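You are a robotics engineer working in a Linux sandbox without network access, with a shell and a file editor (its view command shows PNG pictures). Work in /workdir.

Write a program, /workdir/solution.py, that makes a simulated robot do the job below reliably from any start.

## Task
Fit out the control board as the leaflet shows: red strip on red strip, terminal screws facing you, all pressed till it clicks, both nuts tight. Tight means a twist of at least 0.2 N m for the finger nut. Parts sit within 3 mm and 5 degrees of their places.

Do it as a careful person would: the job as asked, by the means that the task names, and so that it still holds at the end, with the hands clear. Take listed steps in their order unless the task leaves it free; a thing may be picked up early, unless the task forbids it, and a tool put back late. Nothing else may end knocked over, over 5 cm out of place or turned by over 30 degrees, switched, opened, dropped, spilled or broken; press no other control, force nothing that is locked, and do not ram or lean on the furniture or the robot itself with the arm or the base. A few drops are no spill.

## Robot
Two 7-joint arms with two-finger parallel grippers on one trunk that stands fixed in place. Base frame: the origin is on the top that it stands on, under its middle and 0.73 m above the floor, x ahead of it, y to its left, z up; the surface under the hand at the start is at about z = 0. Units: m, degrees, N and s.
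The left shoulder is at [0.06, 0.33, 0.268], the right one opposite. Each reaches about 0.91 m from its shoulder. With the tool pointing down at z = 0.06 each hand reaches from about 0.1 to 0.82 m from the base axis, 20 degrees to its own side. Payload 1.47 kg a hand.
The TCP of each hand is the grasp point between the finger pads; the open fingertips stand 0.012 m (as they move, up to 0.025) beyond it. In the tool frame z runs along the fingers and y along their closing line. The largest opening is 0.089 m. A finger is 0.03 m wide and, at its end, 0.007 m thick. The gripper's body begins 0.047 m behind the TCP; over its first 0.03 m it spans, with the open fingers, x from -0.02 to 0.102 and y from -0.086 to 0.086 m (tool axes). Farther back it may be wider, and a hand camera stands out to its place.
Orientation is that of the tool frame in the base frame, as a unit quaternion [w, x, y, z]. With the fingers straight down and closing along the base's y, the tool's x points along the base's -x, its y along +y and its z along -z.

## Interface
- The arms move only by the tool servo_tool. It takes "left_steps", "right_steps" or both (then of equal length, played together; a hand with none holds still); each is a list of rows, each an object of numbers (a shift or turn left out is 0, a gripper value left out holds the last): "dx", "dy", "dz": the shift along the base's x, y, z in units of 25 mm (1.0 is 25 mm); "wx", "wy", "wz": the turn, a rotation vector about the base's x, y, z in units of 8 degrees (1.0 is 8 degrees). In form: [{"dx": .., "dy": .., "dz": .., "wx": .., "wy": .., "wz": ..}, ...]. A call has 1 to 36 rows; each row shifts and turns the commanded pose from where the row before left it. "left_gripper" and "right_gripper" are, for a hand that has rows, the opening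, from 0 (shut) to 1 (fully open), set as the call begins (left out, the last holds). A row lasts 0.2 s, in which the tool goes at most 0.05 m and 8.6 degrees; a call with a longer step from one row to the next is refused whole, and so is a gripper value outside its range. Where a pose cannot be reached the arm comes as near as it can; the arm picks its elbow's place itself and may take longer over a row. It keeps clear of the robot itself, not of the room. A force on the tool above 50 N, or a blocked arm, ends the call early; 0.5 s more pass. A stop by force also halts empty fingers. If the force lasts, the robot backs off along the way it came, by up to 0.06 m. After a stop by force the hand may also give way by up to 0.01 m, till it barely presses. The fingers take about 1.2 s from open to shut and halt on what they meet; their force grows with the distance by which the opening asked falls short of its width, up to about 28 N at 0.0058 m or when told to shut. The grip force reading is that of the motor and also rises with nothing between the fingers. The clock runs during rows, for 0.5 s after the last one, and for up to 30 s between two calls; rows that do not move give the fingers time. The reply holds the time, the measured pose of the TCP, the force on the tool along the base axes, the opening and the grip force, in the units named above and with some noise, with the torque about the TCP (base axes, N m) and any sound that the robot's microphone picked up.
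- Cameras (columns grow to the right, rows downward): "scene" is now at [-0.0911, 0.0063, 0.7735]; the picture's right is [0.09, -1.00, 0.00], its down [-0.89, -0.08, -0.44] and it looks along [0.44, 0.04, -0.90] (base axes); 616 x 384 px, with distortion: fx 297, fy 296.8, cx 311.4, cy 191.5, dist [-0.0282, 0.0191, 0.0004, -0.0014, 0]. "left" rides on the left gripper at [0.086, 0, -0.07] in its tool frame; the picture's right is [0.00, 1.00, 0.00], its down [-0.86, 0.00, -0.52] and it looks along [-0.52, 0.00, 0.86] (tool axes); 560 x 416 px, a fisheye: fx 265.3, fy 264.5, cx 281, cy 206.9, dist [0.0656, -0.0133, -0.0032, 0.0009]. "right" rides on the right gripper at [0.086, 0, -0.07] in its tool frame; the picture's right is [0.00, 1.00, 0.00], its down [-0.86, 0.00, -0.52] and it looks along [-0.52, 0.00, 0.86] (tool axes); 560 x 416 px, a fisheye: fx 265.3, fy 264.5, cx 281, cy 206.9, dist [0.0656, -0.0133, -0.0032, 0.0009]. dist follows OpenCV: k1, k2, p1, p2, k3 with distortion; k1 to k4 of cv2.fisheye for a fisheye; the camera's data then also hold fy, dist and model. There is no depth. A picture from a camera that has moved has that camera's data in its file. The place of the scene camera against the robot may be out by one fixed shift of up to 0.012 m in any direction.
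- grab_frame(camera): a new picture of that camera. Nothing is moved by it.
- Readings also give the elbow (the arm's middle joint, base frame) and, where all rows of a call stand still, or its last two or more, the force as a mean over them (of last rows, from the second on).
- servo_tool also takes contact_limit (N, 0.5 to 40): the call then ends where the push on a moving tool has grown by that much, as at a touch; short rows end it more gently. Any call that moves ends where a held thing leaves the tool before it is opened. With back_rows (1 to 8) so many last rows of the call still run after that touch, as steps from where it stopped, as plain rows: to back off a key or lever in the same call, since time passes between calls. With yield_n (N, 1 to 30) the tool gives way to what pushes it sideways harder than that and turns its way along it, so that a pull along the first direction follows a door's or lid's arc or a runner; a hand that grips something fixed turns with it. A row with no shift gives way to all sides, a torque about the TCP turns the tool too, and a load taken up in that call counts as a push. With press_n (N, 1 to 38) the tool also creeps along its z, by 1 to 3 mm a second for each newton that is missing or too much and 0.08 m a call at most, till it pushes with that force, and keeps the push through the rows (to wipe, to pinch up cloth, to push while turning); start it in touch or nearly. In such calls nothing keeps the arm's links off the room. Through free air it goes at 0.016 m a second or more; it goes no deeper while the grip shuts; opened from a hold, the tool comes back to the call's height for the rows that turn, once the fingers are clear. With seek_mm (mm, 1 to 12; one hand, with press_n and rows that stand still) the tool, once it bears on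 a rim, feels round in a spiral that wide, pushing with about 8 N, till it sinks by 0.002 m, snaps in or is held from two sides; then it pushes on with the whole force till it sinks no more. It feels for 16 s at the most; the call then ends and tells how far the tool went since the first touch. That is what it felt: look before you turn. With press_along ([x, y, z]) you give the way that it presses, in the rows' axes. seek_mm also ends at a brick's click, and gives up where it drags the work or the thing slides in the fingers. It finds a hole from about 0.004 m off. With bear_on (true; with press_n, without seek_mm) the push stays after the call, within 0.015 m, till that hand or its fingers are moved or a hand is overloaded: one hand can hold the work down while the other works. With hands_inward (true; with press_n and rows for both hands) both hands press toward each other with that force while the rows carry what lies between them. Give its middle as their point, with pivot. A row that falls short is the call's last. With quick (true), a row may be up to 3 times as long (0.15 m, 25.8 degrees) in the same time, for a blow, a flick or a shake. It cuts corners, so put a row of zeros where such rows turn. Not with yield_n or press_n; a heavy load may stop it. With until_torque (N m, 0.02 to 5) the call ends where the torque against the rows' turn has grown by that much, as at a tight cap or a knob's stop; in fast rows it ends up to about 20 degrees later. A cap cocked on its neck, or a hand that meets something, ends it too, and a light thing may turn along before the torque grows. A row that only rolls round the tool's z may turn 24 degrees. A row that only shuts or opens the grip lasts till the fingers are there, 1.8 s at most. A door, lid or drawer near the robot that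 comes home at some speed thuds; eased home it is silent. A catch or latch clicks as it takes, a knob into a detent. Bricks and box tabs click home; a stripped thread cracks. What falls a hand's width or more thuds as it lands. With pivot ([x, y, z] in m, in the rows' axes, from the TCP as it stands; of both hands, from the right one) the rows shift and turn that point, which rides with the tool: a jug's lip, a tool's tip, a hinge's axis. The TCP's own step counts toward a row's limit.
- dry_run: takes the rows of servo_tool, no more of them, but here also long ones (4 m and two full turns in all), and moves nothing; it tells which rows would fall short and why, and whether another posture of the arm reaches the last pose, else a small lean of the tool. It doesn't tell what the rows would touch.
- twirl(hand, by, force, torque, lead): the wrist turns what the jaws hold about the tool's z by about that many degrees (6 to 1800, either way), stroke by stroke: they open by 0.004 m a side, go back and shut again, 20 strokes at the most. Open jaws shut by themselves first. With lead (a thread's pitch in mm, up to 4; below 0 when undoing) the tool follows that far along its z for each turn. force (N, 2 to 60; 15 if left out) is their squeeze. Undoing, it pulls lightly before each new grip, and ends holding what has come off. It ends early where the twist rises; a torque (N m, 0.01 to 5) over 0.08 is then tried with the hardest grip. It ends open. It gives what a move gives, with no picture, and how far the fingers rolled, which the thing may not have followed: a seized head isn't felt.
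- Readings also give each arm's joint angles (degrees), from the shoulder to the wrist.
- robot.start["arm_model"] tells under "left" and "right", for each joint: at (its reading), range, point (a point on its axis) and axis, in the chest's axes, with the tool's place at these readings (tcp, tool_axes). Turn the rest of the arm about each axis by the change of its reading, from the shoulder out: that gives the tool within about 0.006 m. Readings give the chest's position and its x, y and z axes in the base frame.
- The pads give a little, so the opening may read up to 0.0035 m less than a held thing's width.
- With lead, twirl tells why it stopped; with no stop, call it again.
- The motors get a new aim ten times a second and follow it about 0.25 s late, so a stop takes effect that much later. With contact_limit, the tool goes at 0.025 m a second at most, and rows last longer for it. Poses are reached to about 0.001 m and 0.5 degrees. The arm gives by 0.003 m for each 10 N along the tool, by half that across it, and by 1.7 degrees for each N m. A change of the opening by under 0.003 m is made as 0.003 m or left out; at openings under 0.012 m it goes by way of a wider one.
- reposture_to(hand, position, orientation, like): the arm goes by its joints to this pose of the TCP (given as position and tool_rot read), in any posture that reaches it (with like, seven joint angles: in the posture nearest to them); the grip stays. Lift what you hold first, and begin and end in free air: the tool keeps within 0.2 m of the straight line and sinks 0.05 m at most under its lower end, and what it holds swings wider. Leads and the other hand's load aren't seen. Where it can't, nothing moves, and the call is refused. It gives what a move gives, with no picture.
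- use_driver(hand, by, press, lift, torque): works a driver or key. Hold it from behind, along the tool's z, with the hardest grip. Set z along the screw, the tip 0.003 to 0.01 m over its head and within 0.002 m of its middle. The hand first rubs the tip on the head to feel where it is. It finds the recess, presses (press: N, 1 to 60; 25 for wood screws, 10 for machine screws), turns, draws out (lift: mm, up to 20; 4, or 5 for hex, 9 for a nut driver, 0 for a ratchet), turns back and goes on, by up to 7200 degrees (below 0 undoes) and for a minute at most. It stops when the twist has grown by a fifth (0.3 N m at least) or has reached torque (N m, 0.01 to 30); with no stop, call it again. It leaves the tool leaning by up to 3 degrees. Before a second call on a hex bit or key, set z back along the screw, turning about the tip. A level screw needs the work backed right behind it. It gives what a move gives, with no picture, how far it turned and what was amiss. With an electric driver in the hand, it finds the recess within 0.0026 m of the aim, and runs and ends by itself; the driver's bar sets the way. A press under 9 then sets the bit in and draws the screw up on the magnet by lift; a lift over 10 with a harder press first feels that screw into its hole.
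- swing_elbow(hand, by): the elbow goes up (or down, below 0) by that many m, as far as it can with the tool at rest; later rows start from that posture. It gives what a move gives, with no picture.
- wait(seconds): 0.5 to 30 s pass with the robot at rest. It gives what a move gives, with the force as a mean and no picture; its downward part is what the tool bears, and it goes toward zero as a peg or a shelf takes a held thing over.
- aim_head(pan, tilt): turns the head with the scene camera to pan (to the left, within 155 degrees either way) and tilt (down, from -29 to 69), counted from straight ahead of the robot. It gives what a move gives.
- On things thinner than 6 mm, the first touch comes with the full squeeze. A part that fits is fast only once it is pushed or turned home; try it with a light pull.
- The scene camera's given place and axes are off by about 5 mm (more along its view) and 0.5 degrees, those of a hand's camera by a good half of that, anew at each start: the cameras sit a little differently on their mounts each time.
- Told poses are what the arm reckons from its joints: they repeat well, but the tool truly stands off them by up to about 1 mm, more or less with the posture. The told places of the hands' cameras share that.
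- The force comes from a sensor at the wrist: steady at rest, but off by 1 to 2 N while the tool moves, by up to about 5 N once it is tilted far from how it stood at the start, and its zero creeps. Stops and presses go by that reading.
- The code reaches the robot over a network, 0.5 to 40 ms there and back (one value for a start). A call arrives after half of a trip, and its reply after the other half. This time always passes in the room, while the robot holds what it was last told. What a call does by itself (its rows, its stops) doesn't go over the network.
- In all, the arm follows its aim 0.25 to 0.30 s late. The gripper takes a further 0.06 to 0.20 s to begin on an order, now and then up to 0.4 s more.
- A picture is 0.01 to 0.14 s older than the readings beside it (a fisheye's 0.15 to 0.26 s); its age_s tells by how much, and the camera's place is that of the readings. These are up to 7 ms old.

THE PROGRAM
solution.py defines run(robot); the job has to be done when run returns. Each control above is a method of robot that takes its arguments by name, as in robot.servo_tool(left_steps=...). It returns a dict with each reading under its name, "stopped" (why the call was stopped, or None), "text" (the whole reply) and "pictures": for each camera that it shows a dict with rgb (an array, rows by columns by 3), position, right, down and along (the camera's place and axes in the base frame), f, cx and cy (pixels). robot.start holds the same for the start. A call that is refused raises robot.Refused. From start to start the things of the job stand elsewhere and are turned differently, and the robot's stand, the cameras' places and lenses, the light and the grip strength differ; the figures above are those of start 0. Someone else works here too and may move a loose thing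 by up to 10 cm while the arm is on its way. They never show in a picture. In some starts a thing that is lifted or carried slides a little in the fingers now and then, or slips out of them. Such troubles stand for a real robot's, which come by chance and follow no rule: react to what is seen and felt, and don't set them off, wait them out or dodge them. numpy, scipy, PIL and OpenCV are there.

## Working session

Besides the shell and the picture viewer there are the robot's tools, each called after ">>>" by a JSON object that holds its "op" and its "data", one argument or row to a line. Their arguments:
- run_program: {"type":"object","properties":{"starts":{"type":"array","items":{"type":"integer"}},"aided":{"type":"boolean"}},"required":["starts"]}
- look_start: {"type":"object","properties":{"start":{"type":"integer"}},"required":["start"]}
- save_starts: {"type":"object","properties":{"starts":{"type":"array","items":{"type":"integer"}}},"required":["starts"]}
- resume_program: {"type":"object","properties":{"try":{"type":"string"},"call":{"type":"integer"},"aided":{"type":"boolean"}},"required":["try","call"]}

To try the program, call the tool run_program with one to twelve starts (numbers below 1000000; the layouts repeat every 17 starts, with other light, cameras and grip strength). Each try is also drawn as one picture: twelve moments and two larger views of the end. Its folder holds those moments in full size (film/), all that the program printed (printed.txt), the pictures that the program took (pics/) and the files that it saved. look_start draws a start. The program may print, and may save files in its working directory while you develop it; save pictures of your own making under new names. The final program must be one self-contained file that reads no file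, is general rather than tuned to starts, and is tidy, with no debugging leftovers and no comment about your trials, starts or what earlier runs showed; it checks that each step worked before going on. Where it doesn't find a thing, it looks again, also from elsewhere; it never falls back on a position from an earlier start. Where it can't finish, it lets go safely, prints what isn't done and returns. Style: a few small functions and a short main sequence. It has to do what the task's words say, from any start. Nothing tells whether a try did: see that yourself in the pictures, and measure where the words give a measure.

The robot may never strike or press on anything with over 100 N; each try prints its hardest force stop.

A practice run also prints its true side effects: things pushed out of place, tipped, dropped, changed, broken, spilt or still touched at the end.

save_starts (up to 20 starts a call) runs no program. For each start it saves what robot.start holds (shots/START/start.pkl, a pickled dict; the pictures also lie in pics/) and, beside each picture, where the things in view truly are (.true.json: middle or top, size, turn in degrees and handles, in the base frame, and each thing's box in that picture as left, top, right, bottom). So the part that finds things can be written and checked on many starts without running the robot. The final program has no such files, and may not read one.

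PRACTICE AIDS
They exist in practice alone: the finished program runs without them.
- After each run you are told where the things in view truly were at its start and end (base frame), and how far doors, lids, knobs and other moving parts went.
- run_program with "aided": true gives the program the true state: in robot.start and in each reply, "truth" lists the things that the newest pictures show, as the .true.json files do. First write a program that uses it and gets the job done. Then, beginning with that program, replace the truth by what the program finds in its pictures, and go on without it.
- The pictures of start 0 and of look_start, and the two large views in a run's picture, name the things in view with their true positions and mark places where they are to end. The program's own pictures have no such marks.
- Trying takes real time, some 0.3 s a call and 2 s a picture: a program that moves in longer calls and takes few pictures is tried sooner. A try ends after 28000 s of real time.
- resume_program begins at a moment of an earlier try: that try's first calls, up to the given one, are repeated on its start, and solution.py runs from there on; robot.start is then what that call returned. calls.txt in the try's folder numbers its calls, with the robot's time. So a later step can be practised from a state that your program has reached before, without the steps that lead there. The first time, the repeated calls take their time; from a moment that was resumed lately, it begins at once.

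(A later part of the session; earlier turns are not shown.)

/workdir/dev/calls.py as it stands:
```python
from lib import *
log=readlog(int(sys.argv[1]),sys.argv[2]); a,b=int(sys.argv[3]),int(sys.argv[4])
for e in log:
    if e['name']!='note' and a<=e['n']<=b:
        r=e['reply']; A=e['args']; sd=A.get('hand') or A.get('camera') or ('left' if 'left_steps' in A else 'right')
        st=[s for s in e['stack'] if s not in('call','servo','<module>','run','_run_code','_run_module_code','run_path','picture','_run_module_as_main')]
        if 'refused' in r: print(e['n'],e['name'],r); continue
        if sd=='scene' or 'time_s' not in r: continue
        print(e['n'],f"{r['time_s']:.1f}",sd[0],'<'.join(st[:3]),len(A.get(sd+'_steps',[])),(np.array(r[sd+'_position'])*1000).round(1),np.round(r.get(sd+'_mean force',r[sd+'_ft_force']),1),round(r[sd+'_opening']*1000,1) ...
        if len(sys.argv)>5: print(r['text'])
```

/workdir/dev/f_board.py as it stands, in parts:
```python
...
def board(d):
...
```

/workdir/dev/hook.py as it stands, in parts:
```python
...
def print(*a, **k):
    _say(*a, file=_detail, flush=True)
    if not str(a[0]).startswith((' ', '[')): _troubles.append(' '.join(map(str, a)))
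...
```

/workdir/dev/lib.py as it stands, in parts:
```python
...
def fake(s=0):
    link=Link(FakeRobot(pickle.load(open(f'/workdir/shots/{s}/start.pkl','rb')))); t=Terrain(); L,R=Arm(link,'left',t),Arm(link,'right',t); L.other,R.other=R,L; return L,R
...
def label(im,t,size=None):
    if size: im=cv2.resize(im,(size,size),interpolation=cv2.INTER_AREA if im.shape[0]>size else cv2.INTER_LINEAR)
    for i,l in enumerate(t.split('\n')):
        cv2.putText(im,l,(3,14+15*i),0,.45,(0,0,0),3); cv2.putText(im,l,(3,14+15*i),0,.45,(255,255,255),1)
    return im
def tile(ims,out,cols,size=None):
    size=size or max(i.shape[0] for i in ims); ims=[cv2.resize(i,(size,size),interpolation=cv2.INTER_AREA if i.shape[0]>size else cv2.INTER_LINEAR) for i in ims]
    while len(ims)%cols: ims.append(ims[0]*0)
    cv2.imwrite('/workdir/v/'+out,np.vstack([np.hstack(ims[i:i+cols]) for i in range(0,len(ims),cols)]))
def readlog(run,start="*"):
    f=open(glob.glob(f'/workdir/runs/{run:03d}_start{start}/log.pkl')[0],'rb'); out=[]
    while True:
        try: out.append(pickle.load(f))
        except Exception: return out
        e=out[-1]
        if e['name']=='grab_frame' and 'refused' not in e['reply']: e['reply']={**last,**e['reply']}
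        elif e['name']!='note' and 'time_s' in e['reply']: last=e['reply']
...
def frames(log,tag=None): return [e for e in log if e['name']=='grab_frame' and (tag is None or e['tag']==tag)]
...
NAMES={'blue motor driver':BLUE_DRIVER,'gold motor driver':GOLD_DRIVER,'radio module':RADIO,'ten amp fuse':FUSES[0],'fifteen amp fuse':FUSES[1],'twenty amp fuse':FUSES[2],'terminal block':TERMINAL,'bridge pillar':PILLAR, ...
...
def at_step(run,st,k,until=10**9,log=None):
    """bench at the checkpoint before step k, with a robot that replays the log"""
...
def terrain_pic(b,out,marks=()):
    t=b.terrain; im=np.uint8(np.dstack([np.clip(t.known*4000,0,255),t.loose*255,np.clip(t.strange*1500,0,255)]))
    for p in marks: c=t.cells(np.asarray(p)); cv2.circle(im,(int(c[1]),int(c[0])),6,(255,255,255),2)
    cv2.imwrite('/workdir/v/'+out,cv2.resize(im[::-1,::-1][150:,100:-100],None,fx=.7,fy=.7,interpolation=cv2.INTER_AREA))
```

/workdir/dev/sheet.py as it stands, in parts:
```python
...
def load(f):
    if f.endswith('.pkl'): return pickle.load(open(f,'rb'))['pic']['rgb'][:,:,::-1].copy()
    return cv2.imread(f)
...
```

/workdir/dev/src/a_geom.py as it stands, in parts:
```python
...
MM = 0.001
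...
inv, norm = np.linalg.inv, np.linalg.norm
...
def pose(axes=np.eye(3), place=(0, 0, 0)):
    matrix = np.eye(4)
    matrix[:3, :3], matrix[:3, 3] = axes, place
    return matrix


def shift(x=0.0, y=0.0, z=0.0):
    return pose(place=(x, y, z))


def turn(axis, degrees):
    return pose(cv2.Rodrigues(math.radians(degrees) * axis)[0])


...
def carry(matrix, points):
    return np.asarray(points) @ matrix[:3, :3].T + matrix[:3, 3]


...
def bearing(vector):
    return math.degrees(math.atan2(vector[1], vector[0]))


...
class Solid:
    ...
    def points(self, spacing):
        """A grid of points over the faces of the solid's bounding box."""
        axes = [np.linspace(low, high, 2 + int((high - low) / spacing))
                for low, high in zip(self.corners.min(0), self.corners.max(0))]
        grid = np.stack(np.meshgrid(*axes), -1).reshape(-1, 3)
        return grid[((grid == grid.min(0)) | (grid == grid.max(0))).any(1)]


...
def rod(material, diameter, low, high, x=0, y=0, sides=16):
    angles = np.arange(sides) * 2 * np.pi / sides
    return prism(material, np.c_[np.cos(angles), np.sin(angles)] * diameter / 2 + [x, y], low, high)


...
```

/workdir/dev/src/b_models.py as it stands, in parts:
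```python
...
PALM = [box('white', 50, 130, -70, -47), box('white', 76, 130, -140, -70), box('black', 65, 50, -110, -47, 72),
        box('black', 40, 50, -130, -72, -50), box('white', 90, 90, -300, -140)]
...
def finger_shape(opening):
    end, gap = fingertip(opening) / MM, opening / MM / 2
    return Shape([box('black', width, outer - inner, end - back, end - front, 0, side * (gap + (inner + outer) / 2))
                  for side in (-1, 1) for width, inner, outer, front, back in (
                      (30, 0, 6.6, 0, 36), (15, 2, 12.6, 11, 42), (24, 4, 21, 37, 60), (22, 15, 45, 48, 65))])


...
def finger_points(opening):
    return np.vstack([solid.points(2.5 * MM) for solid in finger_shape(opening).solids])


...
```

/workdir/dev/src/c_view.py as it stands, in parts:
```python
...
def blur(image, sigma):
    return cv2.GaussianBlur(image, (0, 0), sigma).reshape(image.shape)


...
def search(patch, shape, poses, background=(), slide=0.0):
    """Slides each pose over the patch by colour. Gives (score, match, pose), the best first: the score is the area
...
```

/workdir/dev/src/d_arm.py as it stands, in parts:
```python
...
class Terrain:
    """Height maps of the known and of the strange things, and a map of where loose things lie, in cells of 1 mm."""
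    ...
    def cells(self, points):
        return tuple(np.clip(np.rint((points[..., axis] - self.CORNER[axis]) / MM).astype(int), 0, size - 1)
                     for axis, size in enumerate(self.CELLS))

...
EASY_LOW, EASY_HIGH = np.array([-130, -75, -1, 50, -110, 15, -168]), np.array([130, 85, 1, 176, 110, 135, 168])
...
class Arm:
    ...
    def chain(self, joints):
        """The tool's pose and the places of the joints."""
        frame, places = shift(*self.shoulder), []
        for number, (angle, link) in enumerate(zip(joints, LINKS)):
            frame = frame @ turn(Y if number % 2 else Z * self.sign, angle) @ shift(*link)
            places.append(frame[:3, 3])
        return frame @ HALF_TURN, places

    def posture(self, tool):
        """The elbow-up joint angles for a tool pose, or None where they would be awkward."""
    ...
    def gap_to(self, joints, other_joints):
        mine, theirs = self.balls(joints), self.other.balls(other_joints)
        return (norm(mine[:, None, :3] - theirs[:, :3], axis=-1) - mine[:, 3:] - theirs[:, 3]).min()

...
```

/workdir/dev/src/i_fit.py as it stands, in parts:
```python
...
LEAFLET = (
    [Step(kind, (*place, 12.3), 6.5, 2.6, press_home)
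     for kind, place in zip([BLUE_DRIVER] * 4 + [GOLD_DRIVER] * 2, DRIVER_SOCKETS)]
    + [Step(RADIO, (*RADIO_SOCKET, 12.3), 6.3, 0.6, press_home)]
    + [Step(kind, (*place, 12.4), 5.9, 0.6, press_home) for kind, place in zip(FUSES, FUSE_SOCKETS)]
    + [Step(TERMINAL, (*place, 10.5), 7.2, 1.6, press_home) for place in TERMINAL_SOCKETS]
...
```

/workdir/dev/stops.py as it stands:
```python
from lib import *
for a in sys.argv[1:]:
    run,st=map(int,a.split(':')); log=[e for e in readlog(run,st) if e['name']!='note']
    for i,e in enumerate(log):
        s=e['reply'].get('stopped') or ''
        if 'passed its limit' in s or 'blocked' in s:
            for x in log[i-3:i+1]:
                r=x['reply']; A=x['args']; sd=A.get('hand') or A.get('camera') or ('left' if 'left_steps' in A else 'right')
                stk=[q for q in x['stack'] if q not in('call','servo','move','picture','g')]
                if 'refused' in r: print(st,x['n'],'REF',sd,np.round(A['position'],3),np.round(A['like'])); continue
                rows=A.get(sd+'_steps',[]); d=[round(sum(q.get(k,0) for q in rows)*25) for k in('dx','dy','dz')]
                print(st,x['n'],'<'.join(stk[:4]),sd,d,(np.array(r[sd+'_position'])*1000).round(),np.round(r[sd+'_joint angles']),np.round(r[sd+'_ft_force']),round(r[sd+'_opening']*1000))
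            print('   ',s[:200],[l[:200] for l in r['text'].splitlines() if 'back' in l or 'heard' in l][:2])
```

```bash
cd /workdir/dev; export OMP_NUM_THREADS=1 OPENBLAS_NUM_THREADS=1; cat > t_dry.py <<'E'
from lib import *
import re,collections
D=[e['data'] for s in range(4) for e in readlog(21,s) if e['name']=='note' and e['what']=='dry']
L,R=fake(); EASY_HIGH[3]=181; EASY_LOW[5]=-20
B=[]
for d in D:
    m=re.search(r'\(row (\d+): ([^;]*); short by ([\d.]+) m and ([\d.]+)',d['text'])
    if not m or int(m[1])<3 or 'meet' not in m[2] or float(m[3])>.012: continue
    t=shift(*-d['out']*((int(m[1])-1)*.005-float(m[3])))@d['first']; j=R.posture(t)
    if j is None: continue
    B.append(dict(tool=t,joints=j,fam=d['fam'],why=m[2],other=d['other'],out=d['out']))
pickle.dump(B,open('/workdir/v/bound.pkl','wb'))
print(len(B),collections.Counter((b['fam'],b['why']) for b in B))
sol=PALM+finger_shape(.0888).solids; pts=[s.points(4*MM) for s in sol]
rows=collections.defaultdict(list)
for b in B:
    if b['fam']=='trunk': continue
    c=R.shoulder if b['fam']=='own' else L.shoulder
    best=(9,)
    for i,p in enumerate(pts):
        w=carry(b['tool'],p); r=norm((w-c)[:,:2],axis=1)+(w[:,2]>.36); k=r.argmin(); best=min(best,(r[k],i,w[k,2],p[k]))
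    rows[b['fam'],best[1]].append([best[0]*1000,best[2]*1000,*best[3]*1000])
for k,v in sorted(rows.items()):
    v=np.array(v); print(k,len(v))
    for lo,hi in ((0,50),(50,100),(100,150),(150,200),(200,250),(250,300),(300,370)):
        s=v[(v[:,1]>=lo)&(v[:,1]<hi)]
        if len(s): print('    z',lo,len(s),'r',np.percentile(s[:,0],[0,25,50,75,100]).round(),'tool pt',np.median(np.abs(s[:,2:]),0).round())
E
python t_dry.py
```

```text
603 Counter({('own', "the arm would meet the robot's body"): 241, ('other', 'the arm would meet the other arm'): 166, ('trunk', "the arm would meet the robot's body"): 109, ('other', "the arm would meet the robot's body"): 87})
('other', 0) 2
    z 300 2 r [159. 161. 164. 166. 168.] tool pt [25. 12. 47.]
('other', 1) 27
    z 100 13 r [ 58.  75.  78.  98. 113.] tool pt [38. 65. 70.]
    z 150 6 r [ 63.  91. 108. 116. 118.] tool pt [ 38.  65. 140.]
    z 200 2 r [ 87.  96. 104. 112. 121.] tool pt [ 38.  65. 140.]
    z 300 6 r [ 87. 108. 114. 116. 119.] tool pt [ 38.  65. 140.]
('other', 2) 67
    z 50 3 r [63. 63. 63. 66. 69.] tool pt [104.  25.  47.]
    z 100 30 r [ 43.  55.  60.  69. 101.] tool pt [104.  25.  47.]
    z 150 19 r [ 41.  56.  74.  88. 113.] tool pt [104.  25.  47.]
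    z 200 3 r [ 89. 101. 113. 114. 116.] tool pt [104.  25.  47.]
    z 250 4 r [ 68. 108. 124. 128. 131.] tool pt [104.  25.  47.]
    z 300 8 r [ 78.  98. 109. 120. 124.] tool pt [104.  25.  47.]
('other', 3) 32
    z 100 16 r [ 54.  66.  78.  92. 107.] tool pt [70. 25. 72.]
    z 150 6 r [ 50.  58.  69.  79. 103.] tool pt [70. 25. 72.]
    z 200 7 r [ 86. 100. 109. 116. 126.] tool pt [70. 25. 72.]
    z 300 3 r [ 73.  88. 103. 113. 122.] tool pt [70. 25. 72.]
('other', 4) 12
    z 300 12 r [ 79.  91. 105. 114. 123.] tool pt [ 45.  45. 300.]
('other', 5) 14
    z 0 1 r [84. 84. 84. 84. 84.] tool pt [15. 51. 12.]
    z 50 8 r [77. 81. 81. 84. 85.] tool pt [15. 51. 12.]
    z 100 1 r [73. 73. 73. 73. 73.] tool pt [15. 44. 12.]
    z 250 2 r [108. 117. 125. 134. 142.] tool pt [15. 51. 12.]
    z 300 2 r [145. 146. 147. 148. 149.] tool pt [15. 48. 12.]
('other', 8) 52
    z 50 17 r [ 59.  63.  73.  78. 104.] tool pt [11. 89. 36.]
    z 100 18 r [ 60.  72.  79.  97. 111.] tool pt [11. 89. 43.]
    z 150 4 r [ 64.  69.  83.  97. 107.] tool pt [11. 89. 36.]
    z 200 6 r [ 88. 111. 122. 124. 126.] tool pt [11. 89. 36.]
    z 250 2 r [111. 117. 122. 128. 133.] tool pt [11. 89. 36.]
    z 300 5 r [106. 113. 116. 124. 140.] tool pt [11. 89. 36.]
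('other', 9) 15
    z 0 5 r [70. 70. 71. 72. 79.] tool pt [15. 51. 12.]
    z 50 5 r [73. 75. 76. 78. 78.] tool pt [15. 51. 12.]
    z 150 2 r [92. 93. 93. 94. 95.] tool pt [15. 51. 12.]
    z 200 1 r [109. 109. 109. 109. 109.] tool pt [15. 51. 12.]
    z 250 2 r [129. 129. 130. 130. 131.] tool pt [15. 48. 12.]
('other', 11) 1
    z 300 1 r [152. 152. 152. 152. 152.] tool pt [12. 65. 25.]
('other', 12) 31
    z 50 17 r [ 58.  66.  78.  86. 110.] tool pt [11. 89. 36.]
    z 100 11 r [ 50.  56.  69.  76. 101.] tool pt [11. 89. 36.]
    z 150 1 r [87. 87. 87. 87. 87.] tool pt [ 4. 89. 36.]
    z 200 1 r [92. 92. 92. 92. 92.] tool pt [11. 89. 36.]
    z 250 1 r [112. 112. 112. 112. 112.] tool pt [11. 89. 53.]
('own', 0) 1
    z 300 1 r [28. 28. 28. 28. 28.] tool pt [25. 65. 47.]
('own', 1) 13
    z 50 1 r [68. 68. 68. 68. 68.] tool pt [38. 65. 78.]
    z 100 1 r [83. 83. 83. 83. 83.] tool pt [38. 65. 70.]
    z 150 1 r [64. 64. 64. 64. 64.] tool pt [38. 65. 70.]
    z 200 6 r [60. 61. 61. 64. 70.] tool pt [38. 65. 70.]
    z 250 2 r [48. 50. 53. 56. 58.] tool pt [38. 65. 78.]
    z 300 2 r [64. 66. 67. 69. 70.] tool pt [38. 65. 70.]
('own', 2) 34
    z 50 1 r [41. 41. 41. 41. 41.] tool pt [104.  25.  47.]
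    z 100 17 r [45. 57. 62. 70. 73.] tool pt [104.  25.  47.]
    z 150 6 r [56. 59. 65. 70. 80.] tool pt [104.  25.  47.]
    z 200 2 r [56. 60. 65. 69. 73.] tool pt [104.  17.  47.]
    z 250 5 r [29. 32. 45. 47. 69.] tool pt [104.  25.  47.]
    z 300 3 r [25. 30. 34. 37. 39.] tool pt [104.  25.  47.]
('own', 3) 23
    z 100 4 r [57. 59. 68. 77. 78.] tool pt [70. 25. 72.]
    z 150 11 r [50. 60. 70. 77. 80.] tool pt [70. 25. 72.]
    z 200 3 r [51. 54. 57. 60. 64.] tool pt [70. 25. 72.]
    z 250 3 r [50. 57. 64. 65. 65.] tool pt [70. 25. 72.]
    z 300 2 r [57. 58. 58. 59. 59.] tool pt [70. 25. 72.]
('own', 5) 18
    z 0 3 r [74. 78. 82. 83. 85.] tool pt [15. 51. 12.]
    z 50 5 r [68. 68. 78. 84. 84.] tool pt [15. 51. 12.]
    z 100 2 r [70. 71. 72. 73. 74.] tool pt [15. 51. 12.]
    z 150 4 r [69. 70. 71. 73. 74.] tool pt [15. 51. 12.]
    z 200 1 r [64. 64. 64. 64. 64.] tool pt [15. 51. 12.]
    z 250 2 r [57. 58. 60. 62. 63.] tool pt [15. 51. 12.]
    z 300 1 r [26. 26. 26. 26. 26.] tool pt [15. 51. 12.]
('own', 6) 1
    z 200 1 r [61. 61. 61. 61. 61.] tool pt [ 8. 57.  1.]
('own', 8) 67
    z 50 24 r [53. 60. 67. 72. 84.] tool pt [11. 89. 36.]
    z 100 18 r [52. 61. 66. 72. 82.] tool pt [11. 89. 36.]
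    z 150 6 r [57. 58. 59. 60. 68.] tool pt [11. 89. 36.]
    z 200 11 r [48. 53. 58. 60. 66.] tool pt [11. 89. 36.]
    z 250 4 r [45. 48. 52. 55. 60.] tool pt [11. 89. 36.]
    z 300 4 r [17. 40. 48. 49. 51.] tool pt [11. 89. 36.]
('own', 9) 36
    z 0 10 r [59. 77. 81. 84. 85.] tool pt [15. 48. 12.]
    z 50 14 r [69. 74. 78. 82. 84.] tool pt [15. 51. 12.]
    z 150 4 r [63. 65. 67. 69. 75.] tool pt [15. 51. 12.]
    z 200 4 r [54. 59. 61. 62. 67.] tool pt [15. 51. 12.]
    z 250 3 r [58. 61. 63. 67. 71.] tool pt [15. 51. 12.]
    z 300 1 r [59. 59. 59. 59. 59.] tool pt [15. 51. 12.]
('own', 12) 48
    z 50 11 r [55. 62. 66. 69. 75.] tool pt [11. 89. 36.]
    z 100 23 r [50. 60. 67. 73. 81.] tool pt [11. 89. 36.]
    z 150 4 r [53. 56. 57. 58. 60.] tool pt [11. 89. 36.]
    z 200 3 r [52. 54. 56. 57. 59.] tool pt [11. 89. 53.]
    z 250 5 r [48. 54. 55. 56. 60.] tool pt [11. 89. 36.]
    z 300 2 r [33. 39. 45. 51. 58.] tool pt [11. 89. 36.]
```

```bash
cd /workdir/dev; export OMP_NUM_THREADS=1 OPENBLAS_NUM_THREADS=1; cat > t_dry2.py <<'E'
from lib import *
B=pickle.load(open('/workdir/v/bound.pkl','rb')); L,R=fake()
sol=PALM+finger_shape(.0888).solids; pts=[s.points(4*MM) for s in sol]
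cols=[(200,200,200),(255,255,255),(0,0,255),(255,0,255),(255,128,0)]+[(0,255,0),(0,255,0),(0,255,255),(0,255,255)]*2
ims=[]
for fam,c in (('own',R.shoulder),('other',L.shoulder),('trunk',np.zeros(3))):
    for lo,hi in ((0,.08),(.08,.16),(.16,.24),(.24,.36)):
        im=np.zeros((320,320,3),np.uint8)
        for i in (0,1,4,3,2,7,8,11,12,5,6,9,10):
          for b in B:
            if b['fam']!=fam: continue
            w=carry(b['tool'],pts[i]); w=(w[(w[:,2]>lo)&(w[:,2]<hi)]-c)[:,:2]/MM
            w=np.int32(160-w[(np.abs(w)<159).all(1)]); im[w[:,0],w[:,1]]=cols[i]
        for r in (47,63,85): cv2.circle(im,(160,160),r,(90,90,90),1)
        ims.append(label(im,f'{fam} {lo}-{hi}'))
tile(ims,'a.png',4)
E
python t_dry2.py
```

```text
(no output)
```

View /workdir/v/a.png

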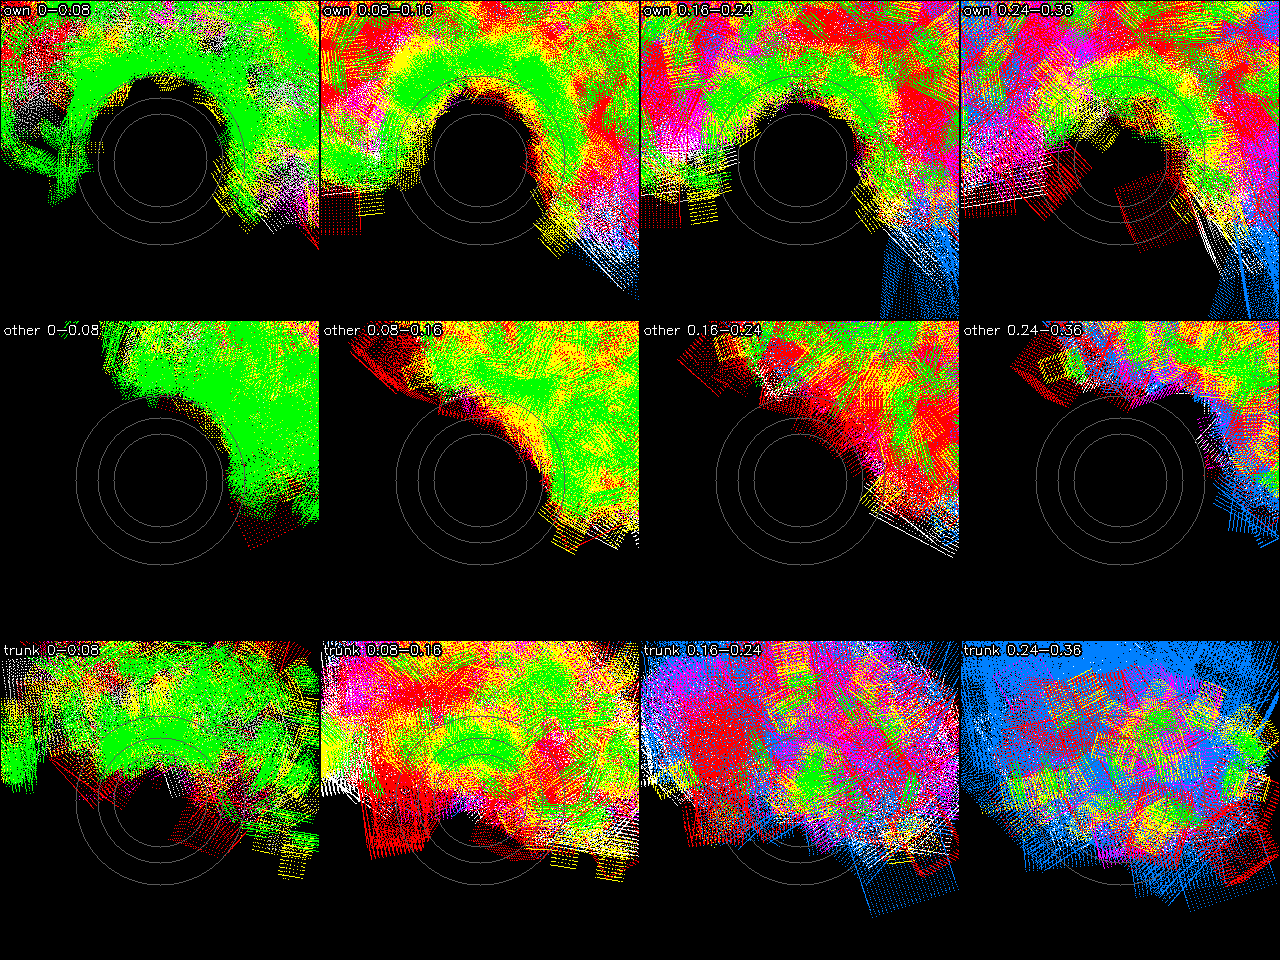

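```bash
cd /workdir/dev; export OMP_NUM_THREADS=1 OPENBLAS_NUM_THREADS=1; cat > t_dry3.py <<'E'
from lib import *
from scipy.optimize import least_squares
B=pickle.load(open('/workdir/v/bound.pkl','rb')); L,R=fake()
body=[b for b in B if b['fam']!='trunk' and 'body' in b['why']]; oth=[b for b in B if 'other' in b['why']]
print('now: gap_to',np.percentile([R.gap_to(b['joints'],b['other']) for b in oth],[0,5,25,50,75,95,100])*1000)
T=np.array([b['tool'] for b in body]); C=np.array([R.shoulder if b['fam']=='own' else L.shoulder for b in body])*[1,1,0]; own=np.array([b['fam']=='own' for b in body])
T2=np.array([b['tool'] for b in oth]); ch=[R.chain(b['joints'])[1] for b in oth]
def hand(p):
    q=p.reshape(-1,4); return np.vstack([q,q*[1,-1,1,1]])*MM
def gaps(v):
    H=hand(v[8:]); dx,r,h,r2,hl,rs,m,rc=v[:8]*MM
    W=np.einsum('nij,kj->nki',T[:,:3,:3],H[:,:3])+T[:,None,:3,3]-C[:,None]
    def cyl(W,dx,r,h): return np.hypot(np.maximum(np.hypot(W[...,0]-dx,W[...,1])-r,0),np.maximum(W[...,2]-h,0))
    g1=np.minimum(cyl(W,dx,r,h),cyl(W,0,r2,.32))-H[:,3]
    W=np.einsum('nij,kj->nki',T2[:,:3,:3],H[:,:3])+T2[:,None,:3,3]-L.shoulder
    hinge=turn(Z,51-90)[:3,0]; s=np.clip(W@hinge,-hl,hl)
    g2=np.minimum(norm(W-s[...,None]*hinge,axis=-1)-rs,cyl(W+[0,0,.268],0,rc,.268))-H[:,3]
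    return g1.min(1),g2.min(1)
v0=np.array([10,65,155,45,45,80,0,70, 0,48,10,18, 0,60,-20,20, 0,70,-45,22, 0,35,-90,42, 78,0,-75,36, -45,0,-100,30, 0,0,-170,48, 0,0,-240,50.])
f=lambda v:np.r_[np.concatenate(gaps(v))/MM,(v-v0)*.15]
s=least_squares(f,v0,loss='soft_l1',f_scale=3); v=s.x
print(v[:8].round()); print(v[8:].reshape(-1,4).round())
for g in gaps(v): print(np.percentile(g,[0,5,25,50,75,95,100])*1000)
E
python t_dry3.py
```

```text
now: gap_to [-14.569   6.046  22.981  38.463  47.218  57.873  73.666]
[ 16.  86. 152.  86.  81.  58.  -0. 177.]
[[  -7.   43.   61.    0.]
 [ -16.   75.  -25.    0.]
 [  -1.   74.  -54.    0.]
 [   1.   25. -111.    0.]
 [  88.   -7.  -66.    0.]
 [ -46.    6. -100.    0.]
 [   3.   -1. -174.    0.]
 [   0.    2. -235.    0.]]
[-0.013 -0.01  -0.007 -0.007 -0.007 -0.007  0.328]
[-0.052 -0.022 -0.014 -0.013 -0.007 -0.007  0.418]
```

```bash
cd /workdir/dev; export OMP_NUM_THREADS=1 OPENBLAS_NUM_THREADS=1; python - <<'E'
s=open('t_dry3.py').read()
s=s.replace("def cyl(W,dx,r,h): return np.hypot(np.maximum(np.hypot(W[...,0]-dx,W[...,1])-r,0),np.maximum(W[...,2]-h,0))","def cyl(W,dx,r,h):\n        a,b=np.hypot(W[...,0]-dx,W[...,1])-r,W[...,2]-h; return np.hypot(np.maximum(a,0),np.maximum(b,0))+np.minimum(np.maximum(a,b),0)")
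open('t_dry3.py','w').write(s)
E
python t_dry3.py
```

```text
now: gap_to [-14.569   6.046  22.981  38.463  47.218  57.873  73.666]
[ 15.  71. 148.  69.  54.  91.  -0.  66.]
[[ -11.   50.    5.    4.]
 [   8.   45.    3.    9.]
 [  -3.   68.  -60.   10.]
 [ -10.   23. -110.   30.]
 [ 103.   16.  -68.   -6.]
 [ -33.   17.  -98.   11.]
 [  -4.    7. -162.   37.]
 [   2.   -1. -224.   37.]]
[-11.671  -7.848  -2.258   0.208   1.654   6.028  25.833]
[-27.003 -12.114  -5.299  -0.065   4.677  22.515  48.151]
```

```bash
cd /workdir/dev; export OMP_NUM_THREADS=1 OPENBLAS_NUM_THREADS=1; ls ../shots | tr '\n' ' '; ls ../shots/3 ../shots/3/pics; cat > t_lay.py <<'E'
from lib import *
LAY={}
for s in range(17):
    T={}
    for f in glob.glob(f'/workdir/shots/{s}/pics/*.true.json'):
        d=json.load(open(f)); d=d if isinstance(d,list) else d.get('things') or d.get('truth')
        for t in d:
            if t['name'] in NAMES: T[t['name'],tuple(t['centre'])]=t
    for run in (8,9,18,20):
        if glob.glob(f'/workdir/runs/{run:03d}_start{s}/log.pkl'):
            for e in frames(readlog(run,s))[:22]:
                for t in e['reply'].get('truth') or []:
                    if t['name'] in NAMES and all(norm(np.array(t['centre'])-k[1])>.004 for k in T) and sum(k[0]==t['name'] for k in T)<sum(x.kind is NAMES[t['name']] for x in LEAFLET): T[t['name'],tuple(t['centre'])]=t
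    LAY[s]=list(T.values())
    near=[(t['name'][:12],int(norm(d)*1000),int(bearing(d*[1,sg])),int(t['yaw']*sg)) for t in LAY[s] for sg in (1,-1) for d in [np.array(t['centre'][:2])-(.06,-.33*sg)] if norm(d)<.135]
    print(s,len(T),near)
pickle.dump(LAY,open('/workdir/v/layouts.pkl','wb'))
E
python t_lay.py
```

```text
0 1 10 11 12 13 14 15 16 17 2 29 3 4 46 5 6 7 8 9 ../shots/3:
pics
start.pkl

../shots/3/pics:
000_left.json
000_left.png
000_left.true.json
000_right.json
000_right.png
000_right.true.json
000_scene.json
000_scene.png
000_scene.true.json
0 16 []
1 16 [('gold motor d', 110, 42, 64)]
2 17 [('bridge pilla', 127, 8, -124), ('terminal blo', 123, 41, -31)]
3 17 [('twenty amp f', 109, 48, -22)]
4 16 []
5 17 []
6 16 []
7 18 [('terminal blo', 123, 33, -125), ('finger nut', 119, 57, -41)]
8 16 []
9 16 []
10 16 [('blue motor d', 111, 4, -166), ('twenty amp f', 96, 63, -82)]
11 16 []
12 18 [('blue motor d', 98, -92, -43), ('blue motor d', 129, 75, 44), ('gold motor d', 94, -50, 147), ('terminal blo', 111, 0, -162)]
13 17 [('ten amp fuse', 106, 2, -31)]
14 16 [('gold motor d', 103, 66, -120)]
15 16 [('bridge pilla', 103, 33, -157)]
16 16 [('gold motor d', 131, 16, 79)]
```

```bash
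cd /workdir/dev; export OMP_NUM_THREADS=1 OPENBLAS_NUM_THREADS=1; cat > t_dry4.py <<'E'
from lib import *
B=pickle.load(open('/workdir/v/bound.pkl','rb')); L,R=fake()
body=[b for b in B if b['fam']!='trunk' and 'body' in b['why']]; oth=[b for b in B if 'other' in b['why']]
P=[s.points(8*MM) for s in PALM[:4]]+[rod('w',84,-300,-140).corners,carry(shift(z=.08),rod('w',84,-300,-220).corners)]+[finger_points(.0888)[::5]]
def cyl(W,dx,r,h):
    a,b=np.hypot(W[...,0]-dx,W[...,1])-r,W[...,2]-h; return np.hypot(np.maximum(a,0),np.maximum(b,0))+np.minimum(np.maximum(a,b),0)
for dx in (0,.008,.015):
  rows=[]
  for b in body:
    c=(R.shoulder if b['fam']=='own' else L.shoulder)*[1,1,0]
    g=[(cyl(carry(b['tool'],p)-c,dx,.06,.155).min(),cyl(carry(b['tool'],p)-c,0,.05,.33).min()) for p in P]; g=np.array(g); k=np.unravel_index(g.argmin(),g.shape); rows.append((*k,g.min()*1000))
  rows=np.array(rows); print('dx',dx,np.percentile(rows[:,2],[0,5,25,50,75,95,100]))
  for i in range(7):
    for k in range(2):
        s=rows[(rows[:,0]==i)&(rows[:,1]==k),2]
        if len(s)>2: print('  part',i,'low' if k==0 else 'up',len(s),np.percentile(s,[0,25,50,75,100]).round())
H=np.vstack(P); hinge=turn(Z,51-90)[:3,0]
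for hl in (.04,.05,.06):
  g=[]
  for b in oth:
    W=carry(b['tool'],H)-L.shoulder; s=np.clip(W@hinge,-hl,hl)
    g.append(min((norm(W-s[:,None]*hinge,axis=-1)-.055).min(),cyl(W+[0,0,.268],0,.05,.268).min()))
  print(hl,np.percentile(g,[0,5,25,50,75,90,95,100])*1000)
# physical contacts in run 20 start 13
log=readlog(20,13)
for e in log:
    if e['name']!='note' and e['n'] in (381,393,531):
        r=e['reply']; T=pose(Rotation.from_quat(np.roll(r['right_tool_rot'],-1)).as_matrix(),r['right_position']); j=r['right_joint angles']
        P[-1]=finger_points(round(r['right_opening'],3)); hinge=turn(Z,j[0]+90)[:3,0]
        print(e['n'],r['right_opening'],'low',[round(cyl(carry(T,p)-R.shoulder*[1,1,0],.008,.06,.155).min()*1000) for p in P],'sh',[round((norm((W:=carry(T,p)-R.shoulder)-np.clip(W@hinge,-.05,.05)[:,None]*hinge,axis=1)-.055).min()*1000) for p in P])
E
python t_dry4.py
```

```text
dx 0 [-20.82   -7.799   1.334   8.751  14.79   23.478  26.97 ]
  part 1 low 8 [-2.  3. 11. 16. 23.]
  part 1 up 5 [-2.  8. 15. 15. 20.]
  part 2 low 51 [-19.  -4.   1.   9.  21.]
  part 2 up 13 [-21.  -5.   1.   7.  19.]
  part 3 low 18 [-6. -1.  8. 14. 21.]
  part 3 up 6 [-0.  0.  6. 13. 17.]
  part 6 low 172 [-8.  4. 11. 17. 27.]
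  part 6 up 55 [-18.   5.   9.  11.  22.]
dx 0.008 [-20.82  -12.119  -1.88    5.223  11.927  17.155  21.744]
  part 1 low 6 [-2.  1.  7. 13. 15.]
  part 1 up 4 [-2.  6. 12. 16. 20.]
  part 2 low 51 [-19.  -9.  -5.   2.  13.]
  part 2 up 11 [-21. -10.  -3.   6.  14.]
  part 3 low 18 [-8. -4.  1.  4. 14.]
  part 3 up 4 [ 0.  1.  6. 11. 14.]
  part 6 low 184 [-14.   0.   7.  13.  19.]
  part 6 up 50 [-18.   4.   8.  11.  22.]
dx 0.015 [-24.806 -14.659  -4.889   1.801   8.992  13.565  21.744]
  part 1 low 5 [-3.  1.  5.  8. 10.]
  part 1 up 4 [-2.  6. 12. 16. 20.]
  part 2 low 51 [-25. -14.  -9.  -2.   8.]
  part 2 up 11 [-21. -10.  -3.   6.  14.]
  part 3 low 17 [-15.  -7.  -3.   1.   9.]
  part 3 up 3 [ 0.  1.  1.  7. 14.]
  part 6 low 188 [-19.  -4.   3.   9.  22.]
  part 6 up 49 [-18.   4.   8.  11.  22.]
0.04 [-12.455   7.664  22.252  35.779  43.67   51.044  56.919  88.241]
0.05 [-15.387   3.392  16.387  29.191  35.893  42.785  51.818  83.234]
0.06 [-16.847  -3.118  11.645  21.288  28.609  34.948  46.534  76.06 ]
381 0.0367 low [40, 41, 96, 15, 87, 87, 12] sh [125, 101, 184, 74, 106, 106, 149]
393 0.0 low [43, 43, 98, 17, 82, 82, 15] sh [139, 113, 193, 83, 111, 111, 164]
531 0.0343 low [205, 217, 244, 204, 278, 278, 155] sh [72, 91, 98, 104, 168, 168, 17]
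```

```bash
cd /workdir/dev; export OMP_NUM_THREADS=1 OPENBLAS_NUM_THREADS=1; python calls.py 20 10 660 675 | cut -c1-150; python calls.py 20 10 666 666 x | grep -v '^left\|chest\|head' | cut -c1-220; python stops.py 20:9 | cut -c1-220 | head; cat > t_w.py <<'E'
from lib import *
b=at_step(20,9,3); print(b.board[:3,3]); terrain_pic(b,'a.png',[(.664,-.44,0),(.008,-.17,0)])
im=cv2.imread('/workdir/v/a.png'); sc=cv2.imread('/workdir/shots/9/pics/000_scene.png'); sc=cv2.resize(sc,(im.shape[1],int(sc.shape[0]*im.shape[1]/sc.shape[1]))); cv2.imwrite('/workdir/v/a.png',np.vstack([im,sc]))
E
python t_w.py
```

```text
660 1051.6 r swing_to<travel<aim 0 [ 104.7 -242.3   69.9] [-0.2 -0.6 -0.1] 88.9  
661 1053.3 r move<glide<travel 3 [ 104.1 -242.3   69.9] [-0.  -0.6 -0.3] 58.7  
662 1053.3 r look<aim<fetch 0 [ 104.1 -242.3   69.9] [-0.  -0.6 -0.3] 58.7  
663 1057.1 r move<glide<take 3 [ 103.9 -242.3   58. ] [ 0.  -0.6 -0.6] 36.1  
664 1059.2 r move<feel_to<take 8 [ 103.8 -242.3   30.2] [ 0.  -0.7 -0.3] 36.1  
665 1060.6 r set_opening<squeeze<take 1 [ 103.8 -242.4   30.2] [-0.1 -0.6 -0.3] 22.4  
666 1061.5 r move<glide<take 4 [ 103.7 -242.2   44. ] [-0.1 -0.6 -0.4] 22.4  
667 1062.2 r move<glide<take 3 [ 103.7 -242.2   43.8] [-0.2 -0.7 -0.4] 22.4  
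668 1062.9 r move<retreating<__exit__ 9 [ 103.7 -242.4   44.8] [-0.1 -0.7 -0.5] 22.4  
669 1064.4 r empty_hands<persist<g 0 [ 103.7 -242.4   44.8] [-0.2 -0.6 -0.4] 22.4  
670 1066.1 r move<glide<travel 2 [ 103.7 -242.4   44.8] [-0.2 -0.6 -0.4] 22.4  
671 1066.8 r move<glide<travel 2 [ 103.7 -242.4   44.8] [-0.3 -0.5 -0.4] 22.4  
672 1068.0 r move<glide<travel 2 [ 103.7 -242.4   44.8] [-0.1 -0.6 -0.4] 22.4  
673 1068.7 r move<glide<travel 2 [ 103.7 -242.4   44.8] [-0.1 -0.6 -0.4] 22.4  
674 1069.9 r move<glide<travel 2 [ 103.7 -242.4   44.8] [-0.2 -0.6 -0.4] 22.4  
675 1070.6 r move<glide<travel 2 [ 103.7 -242.4   44.8] [-0.2 -0.7 -0.5] 22.4  
666 1061.5 r move<glide<take 4 [ 103.7 -242.2   44. ] [-0.1 -0.6 -0.4] 22.4  
time_s: 1061.5
right_position: [0.1037, -0.2422, 0.044]
right_tool_rot: [0.148, 0.799, 0.539, -0.222]
right_ft_force: [-0.1, -0.6, -0.4]
right_wrist_torque: [0.04, -0.01, -0.02]
right_opening: 0.0224
right_grip_force: 27.5
right_joint angles: [65.8, -24.6, -0.1, 175.5, -1.3, 60.1, -1.4]
right_elbow: [0.0299, -0.3979, 0.5561]
right hand out of reach, approached as far as the arm can: row 2 (row 2: the arm would meet the robot's body; short by 0.008 m and 0.0 degrees)
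right joints allow a turn about the tool's z of: [0.0, -10.0]
9 1764 look<close_view<find<aim right [0, 0, 0] [444.  41. 102.] [ 44.  21.   0. 112.  -0.  48. -16.] [ 0. -1.  0.] 89
9 1765 glide<travel<close_view<find right [0, 0, 250] [444.  41. 352.] [ 42.  12.   2.  82.  -0.  86. -16.] [ 0. -1.  0.] 89
9 1766 swing_to<travel<close_view<find right [0, 0, 0] [ 664. -440.  351.] [ -1.  29.  -3.  60. -19.  90. -93.] [-3. -2.  0.] 88
9 1767 glide<travel<close_view<find right [0, 0, -144] [ 664. -437.  333.] [ -1.  27.  -3.  66. -19.  85. -92.] [-1. -0.  0.] 89
    stopped in row 3 (right hand): the force on the tool passed its limit at 50 N (the readings are from after the stop); the commanded pose is now the measured one []
[0.34 0.02 0.  ]
```

View /workdir/v/a.png

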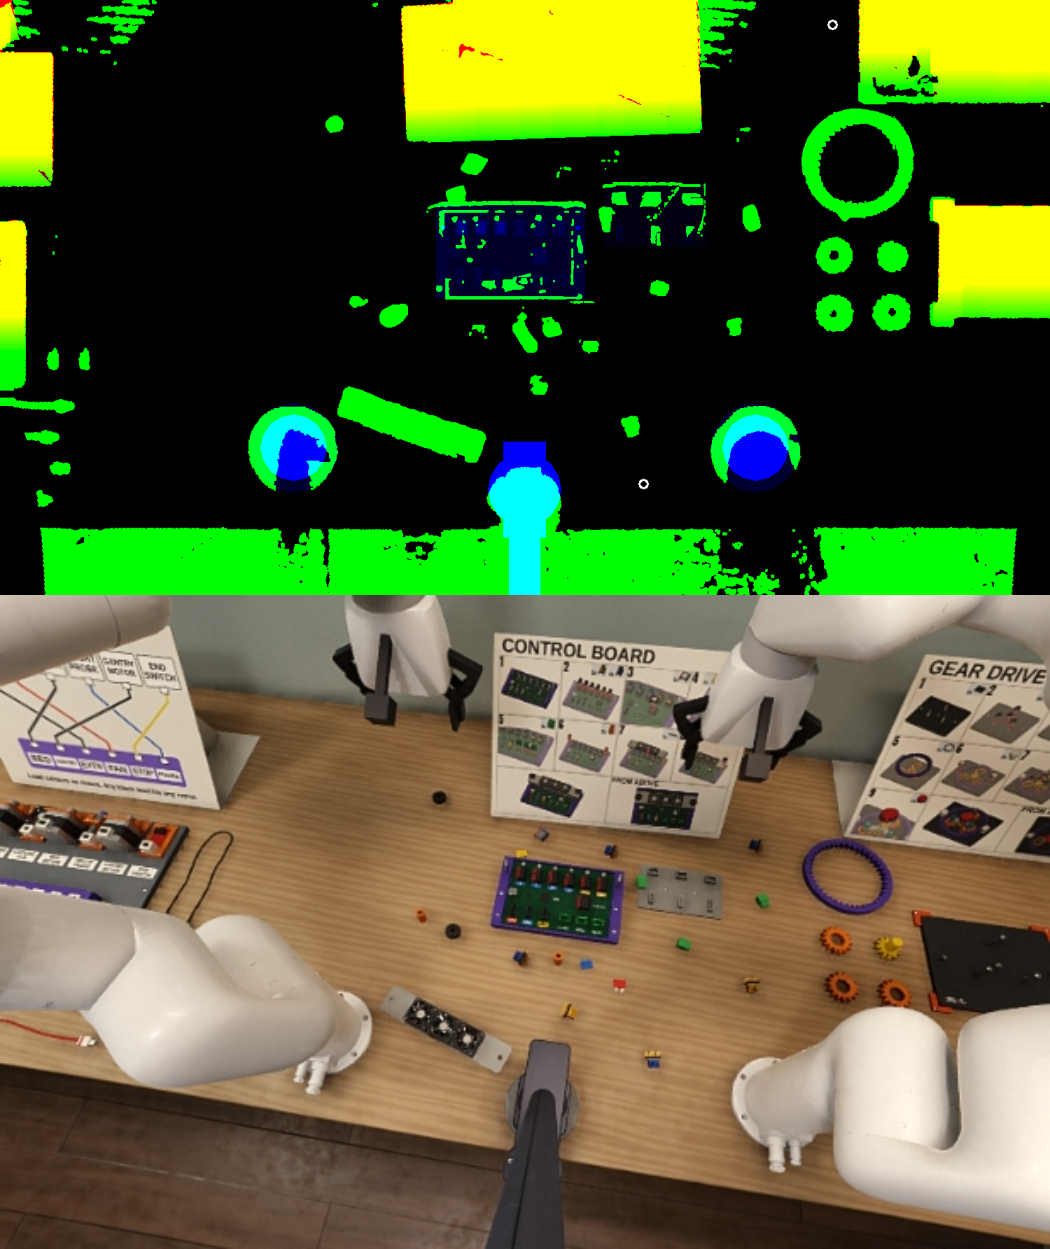

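```bash
cd /workdir/dev; export OMP_NUM_THREADS=1 OPENBLAS_NUM_THREADS=1; cat >> t_dry3.py <<'E'
g=gaps(v)[0]*1000; J=np.array([b['joints'] for b in body])
for lo,hi in ((0,150),(150,160),(160,165),(165,170),(170,173),(173,176),(176,182)):
    k=own&(J[:,3]>=lo)&(J[:,3]<hi)
    if k.any(): print(lo,k.sum(),np.percentile(g[k],[0,25,50,75,100]).round())
for i in np.argsort(-g)[:8]: print(g[i].round(),J[i].round(),(T[i,:3,3]-C[i]).round(3),T[i,:3,2].round(2))
T=[];
for st,n in ((13,393),(10,668),(13,381),(13,388),(10,661)):
    r=[e for e in readlog(20,st) if e['name']!='note' and e['n']==n][0]['reply']; T.append(pose(Rotation.from_quat(np.roll(r['right_tool_rot'],-1)).as_matrix(),r['right_position']))
T=np.array(T); C=np.array([R.shoulder*[1,1,0]]*5); print(gaps(v)[0]*1000)
E
python t_dry3.py | tail -17
```

```text
[-27.003 -12.114  -5.299  -0.065   4.677  22.515  48.151]
0 10 [-10.  -8.  -7.  -2.   6.]
150 30 [-11.  -4.  -2.   0.  26.]
160 24 [-7. -2.  1.  3.  7.]
165 38 [-9. -0.  1.  2.  6.]
170 23 [-12.  -2.  -0.   2.   7.]
173 43 [-11.  -3.  -0.   2.   8.]
176 73 [-11.  -2.   0.   2.   8.]
26.0 [-126.  -59.    0.  157.   33.  114. -102.] [ 0.075 -0.134  0.285] [ 0.7   0.12 -0.7 ]
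8.0 [-58. -53.   0. 180.  33.  68. 119.] [ 0.17  -0.062  0.108] [ 0.34  0.43 -0.84]
8.0 [-114.  -28.    0.  174.   12.   63.   13.] [-0.009 -0.117  0.059] [ 0.37  0.36 -0.85]
8.0 [-124.  -43.    0.  175.   40.   95. -148.] [ 0.104 -0.136  0.168] [ 0.85  0.13 -0.5 ]
8.0 [ -23.   -7.    0.  175.   58.   60. -165.] [0.16  0.092 0.04 ] [-0.04  0.81 -0.59]
8.0 [73. 51.  0. 78. 22. 88. 25.] [ 0.064 -0.159  0.027] [-0.52 -0.42 -0.74]
7.0 [ 12. -57.   0. 164.  -2.  90.  90.] [0.132 0.021 0.19 ] [-0.28 -0.09 -0.96]
7.0 [ -65.  -53.    0.  176.  -22.   70. -167.] [-0.007 -0.169  0.117] [-0.4   0.03 -0.92]
[16.428 15.512  6.008 16.665 16.384]
```

```bash
cd /workdir/dev; export OMP_NUM_THREADS=1 OPENBLAS_NUM_THREADS=1; cat > t_w.py <<'E'
from lib import *
LAY=pickle.load(open('/workdir/v/layouts.pkl','rb'))
ims=[]
for st in range(15):
    run=18 if st<6 else 20
    d=pickle.loads(zlib.decompress(open(f'/workdir/runs/{run:03d}_start{st}/cp_s0.pkl','rb').read())); t=Terrain(); bx,by=d['board'][:2,3]
    cols=[t.cells(np.array([0,y,0]))[1] for y in np.r_[-.25:-.12:.01,.12:.25:.01]]
    row=d['loose'][:,cols].mean(1); near=np.flatnonzero(row[:170]>.7)
    P=np.array([x['centre'] for x in LAY[st]])[:,:2]-(bx,by)
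    print(st,round(bx,3),round(by,3),'near edge',len(near) and round(near.max()*MM-.15-bx,3),'parts',P.min(0),P.max(0))
    im=np.uint8(np.dstack([d['loose']*0,d['loose']*255,d['strange']*255]))
    M=np.float32([[0,0,0],[0,0,0]]); c=t.cells(np.array([bx,by,0]))
    M=np.float32([[-.25,0,200+c[1]*.25],[0,-.25,125+c[0]*.25]]); im=cv2.warpAffine(cv2.blur(im,(3,3)),M,(400,250))
    cv2.rectangle(im,(200-130,125-85),(200+130,125+96),(255,255,255),1); ims.append(label(im,str(st)))
cv2.imwrite('/workdir/v/a.png',np.vstack([np.hstack(ims[i:i+3]) for i in range(0,15,3)]))
E
python t_w.py
```

```text
0 0.34 0.07 near edge -0.409 parts [-0.223 -0.358] [0.152 0.326]
1 0.341 0.02 near edge -0.403 parts [-0.221 -0.354] [0.189 0.326]
2 0.34 0.021 near edge -0.402 parts [-0.23  -0.379] [0.129 0.309]
3 0.24 -0.03 near edge 0 parts [-0.157 -0.365] [0.174 0.251]
4 0.34 0.12 near edge -0.414 parts [-0.265 -0.364] [0.121 0.207]
5 0.29 -0.03 near edge -0.4 parts [-0.184 -0.349] [0.192 0.371]
6 0.34 0.02 near edge -0.401 parts [-0.176 -0.377] [0.239 0.257]
7 0.34 -0.08 near edge -0.4 parts [-0.242 -0.407] [0.108 0.335]
8 0.34 0.02 near edge -0.403 parts [-0.212 -0.38 ] [0.204 0.377]
9 0.34 0.02 near edge -0.399 parts [-0.247 -0.345] [0.165 0.221]
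10 0.29 0.02 near edge -0.433 parts [-0.191 -0.341] [0.133 0.175]
11 0.34 0.02 near edge -0.399 parts [-0.251 -0.315] [0.14 0.3 ]
12 0.29 -0.13 near edge -0.397 parts [-0.234 -0.358] [0.173 0.306]
13 0.34 -0.179 near edge -0.4 parts [-0.179 -0.259] [0.202 0.345]
14 0.34 0.02 near edge -0.465 parts [-0.239 -0.379] [0.193 0.189]
```

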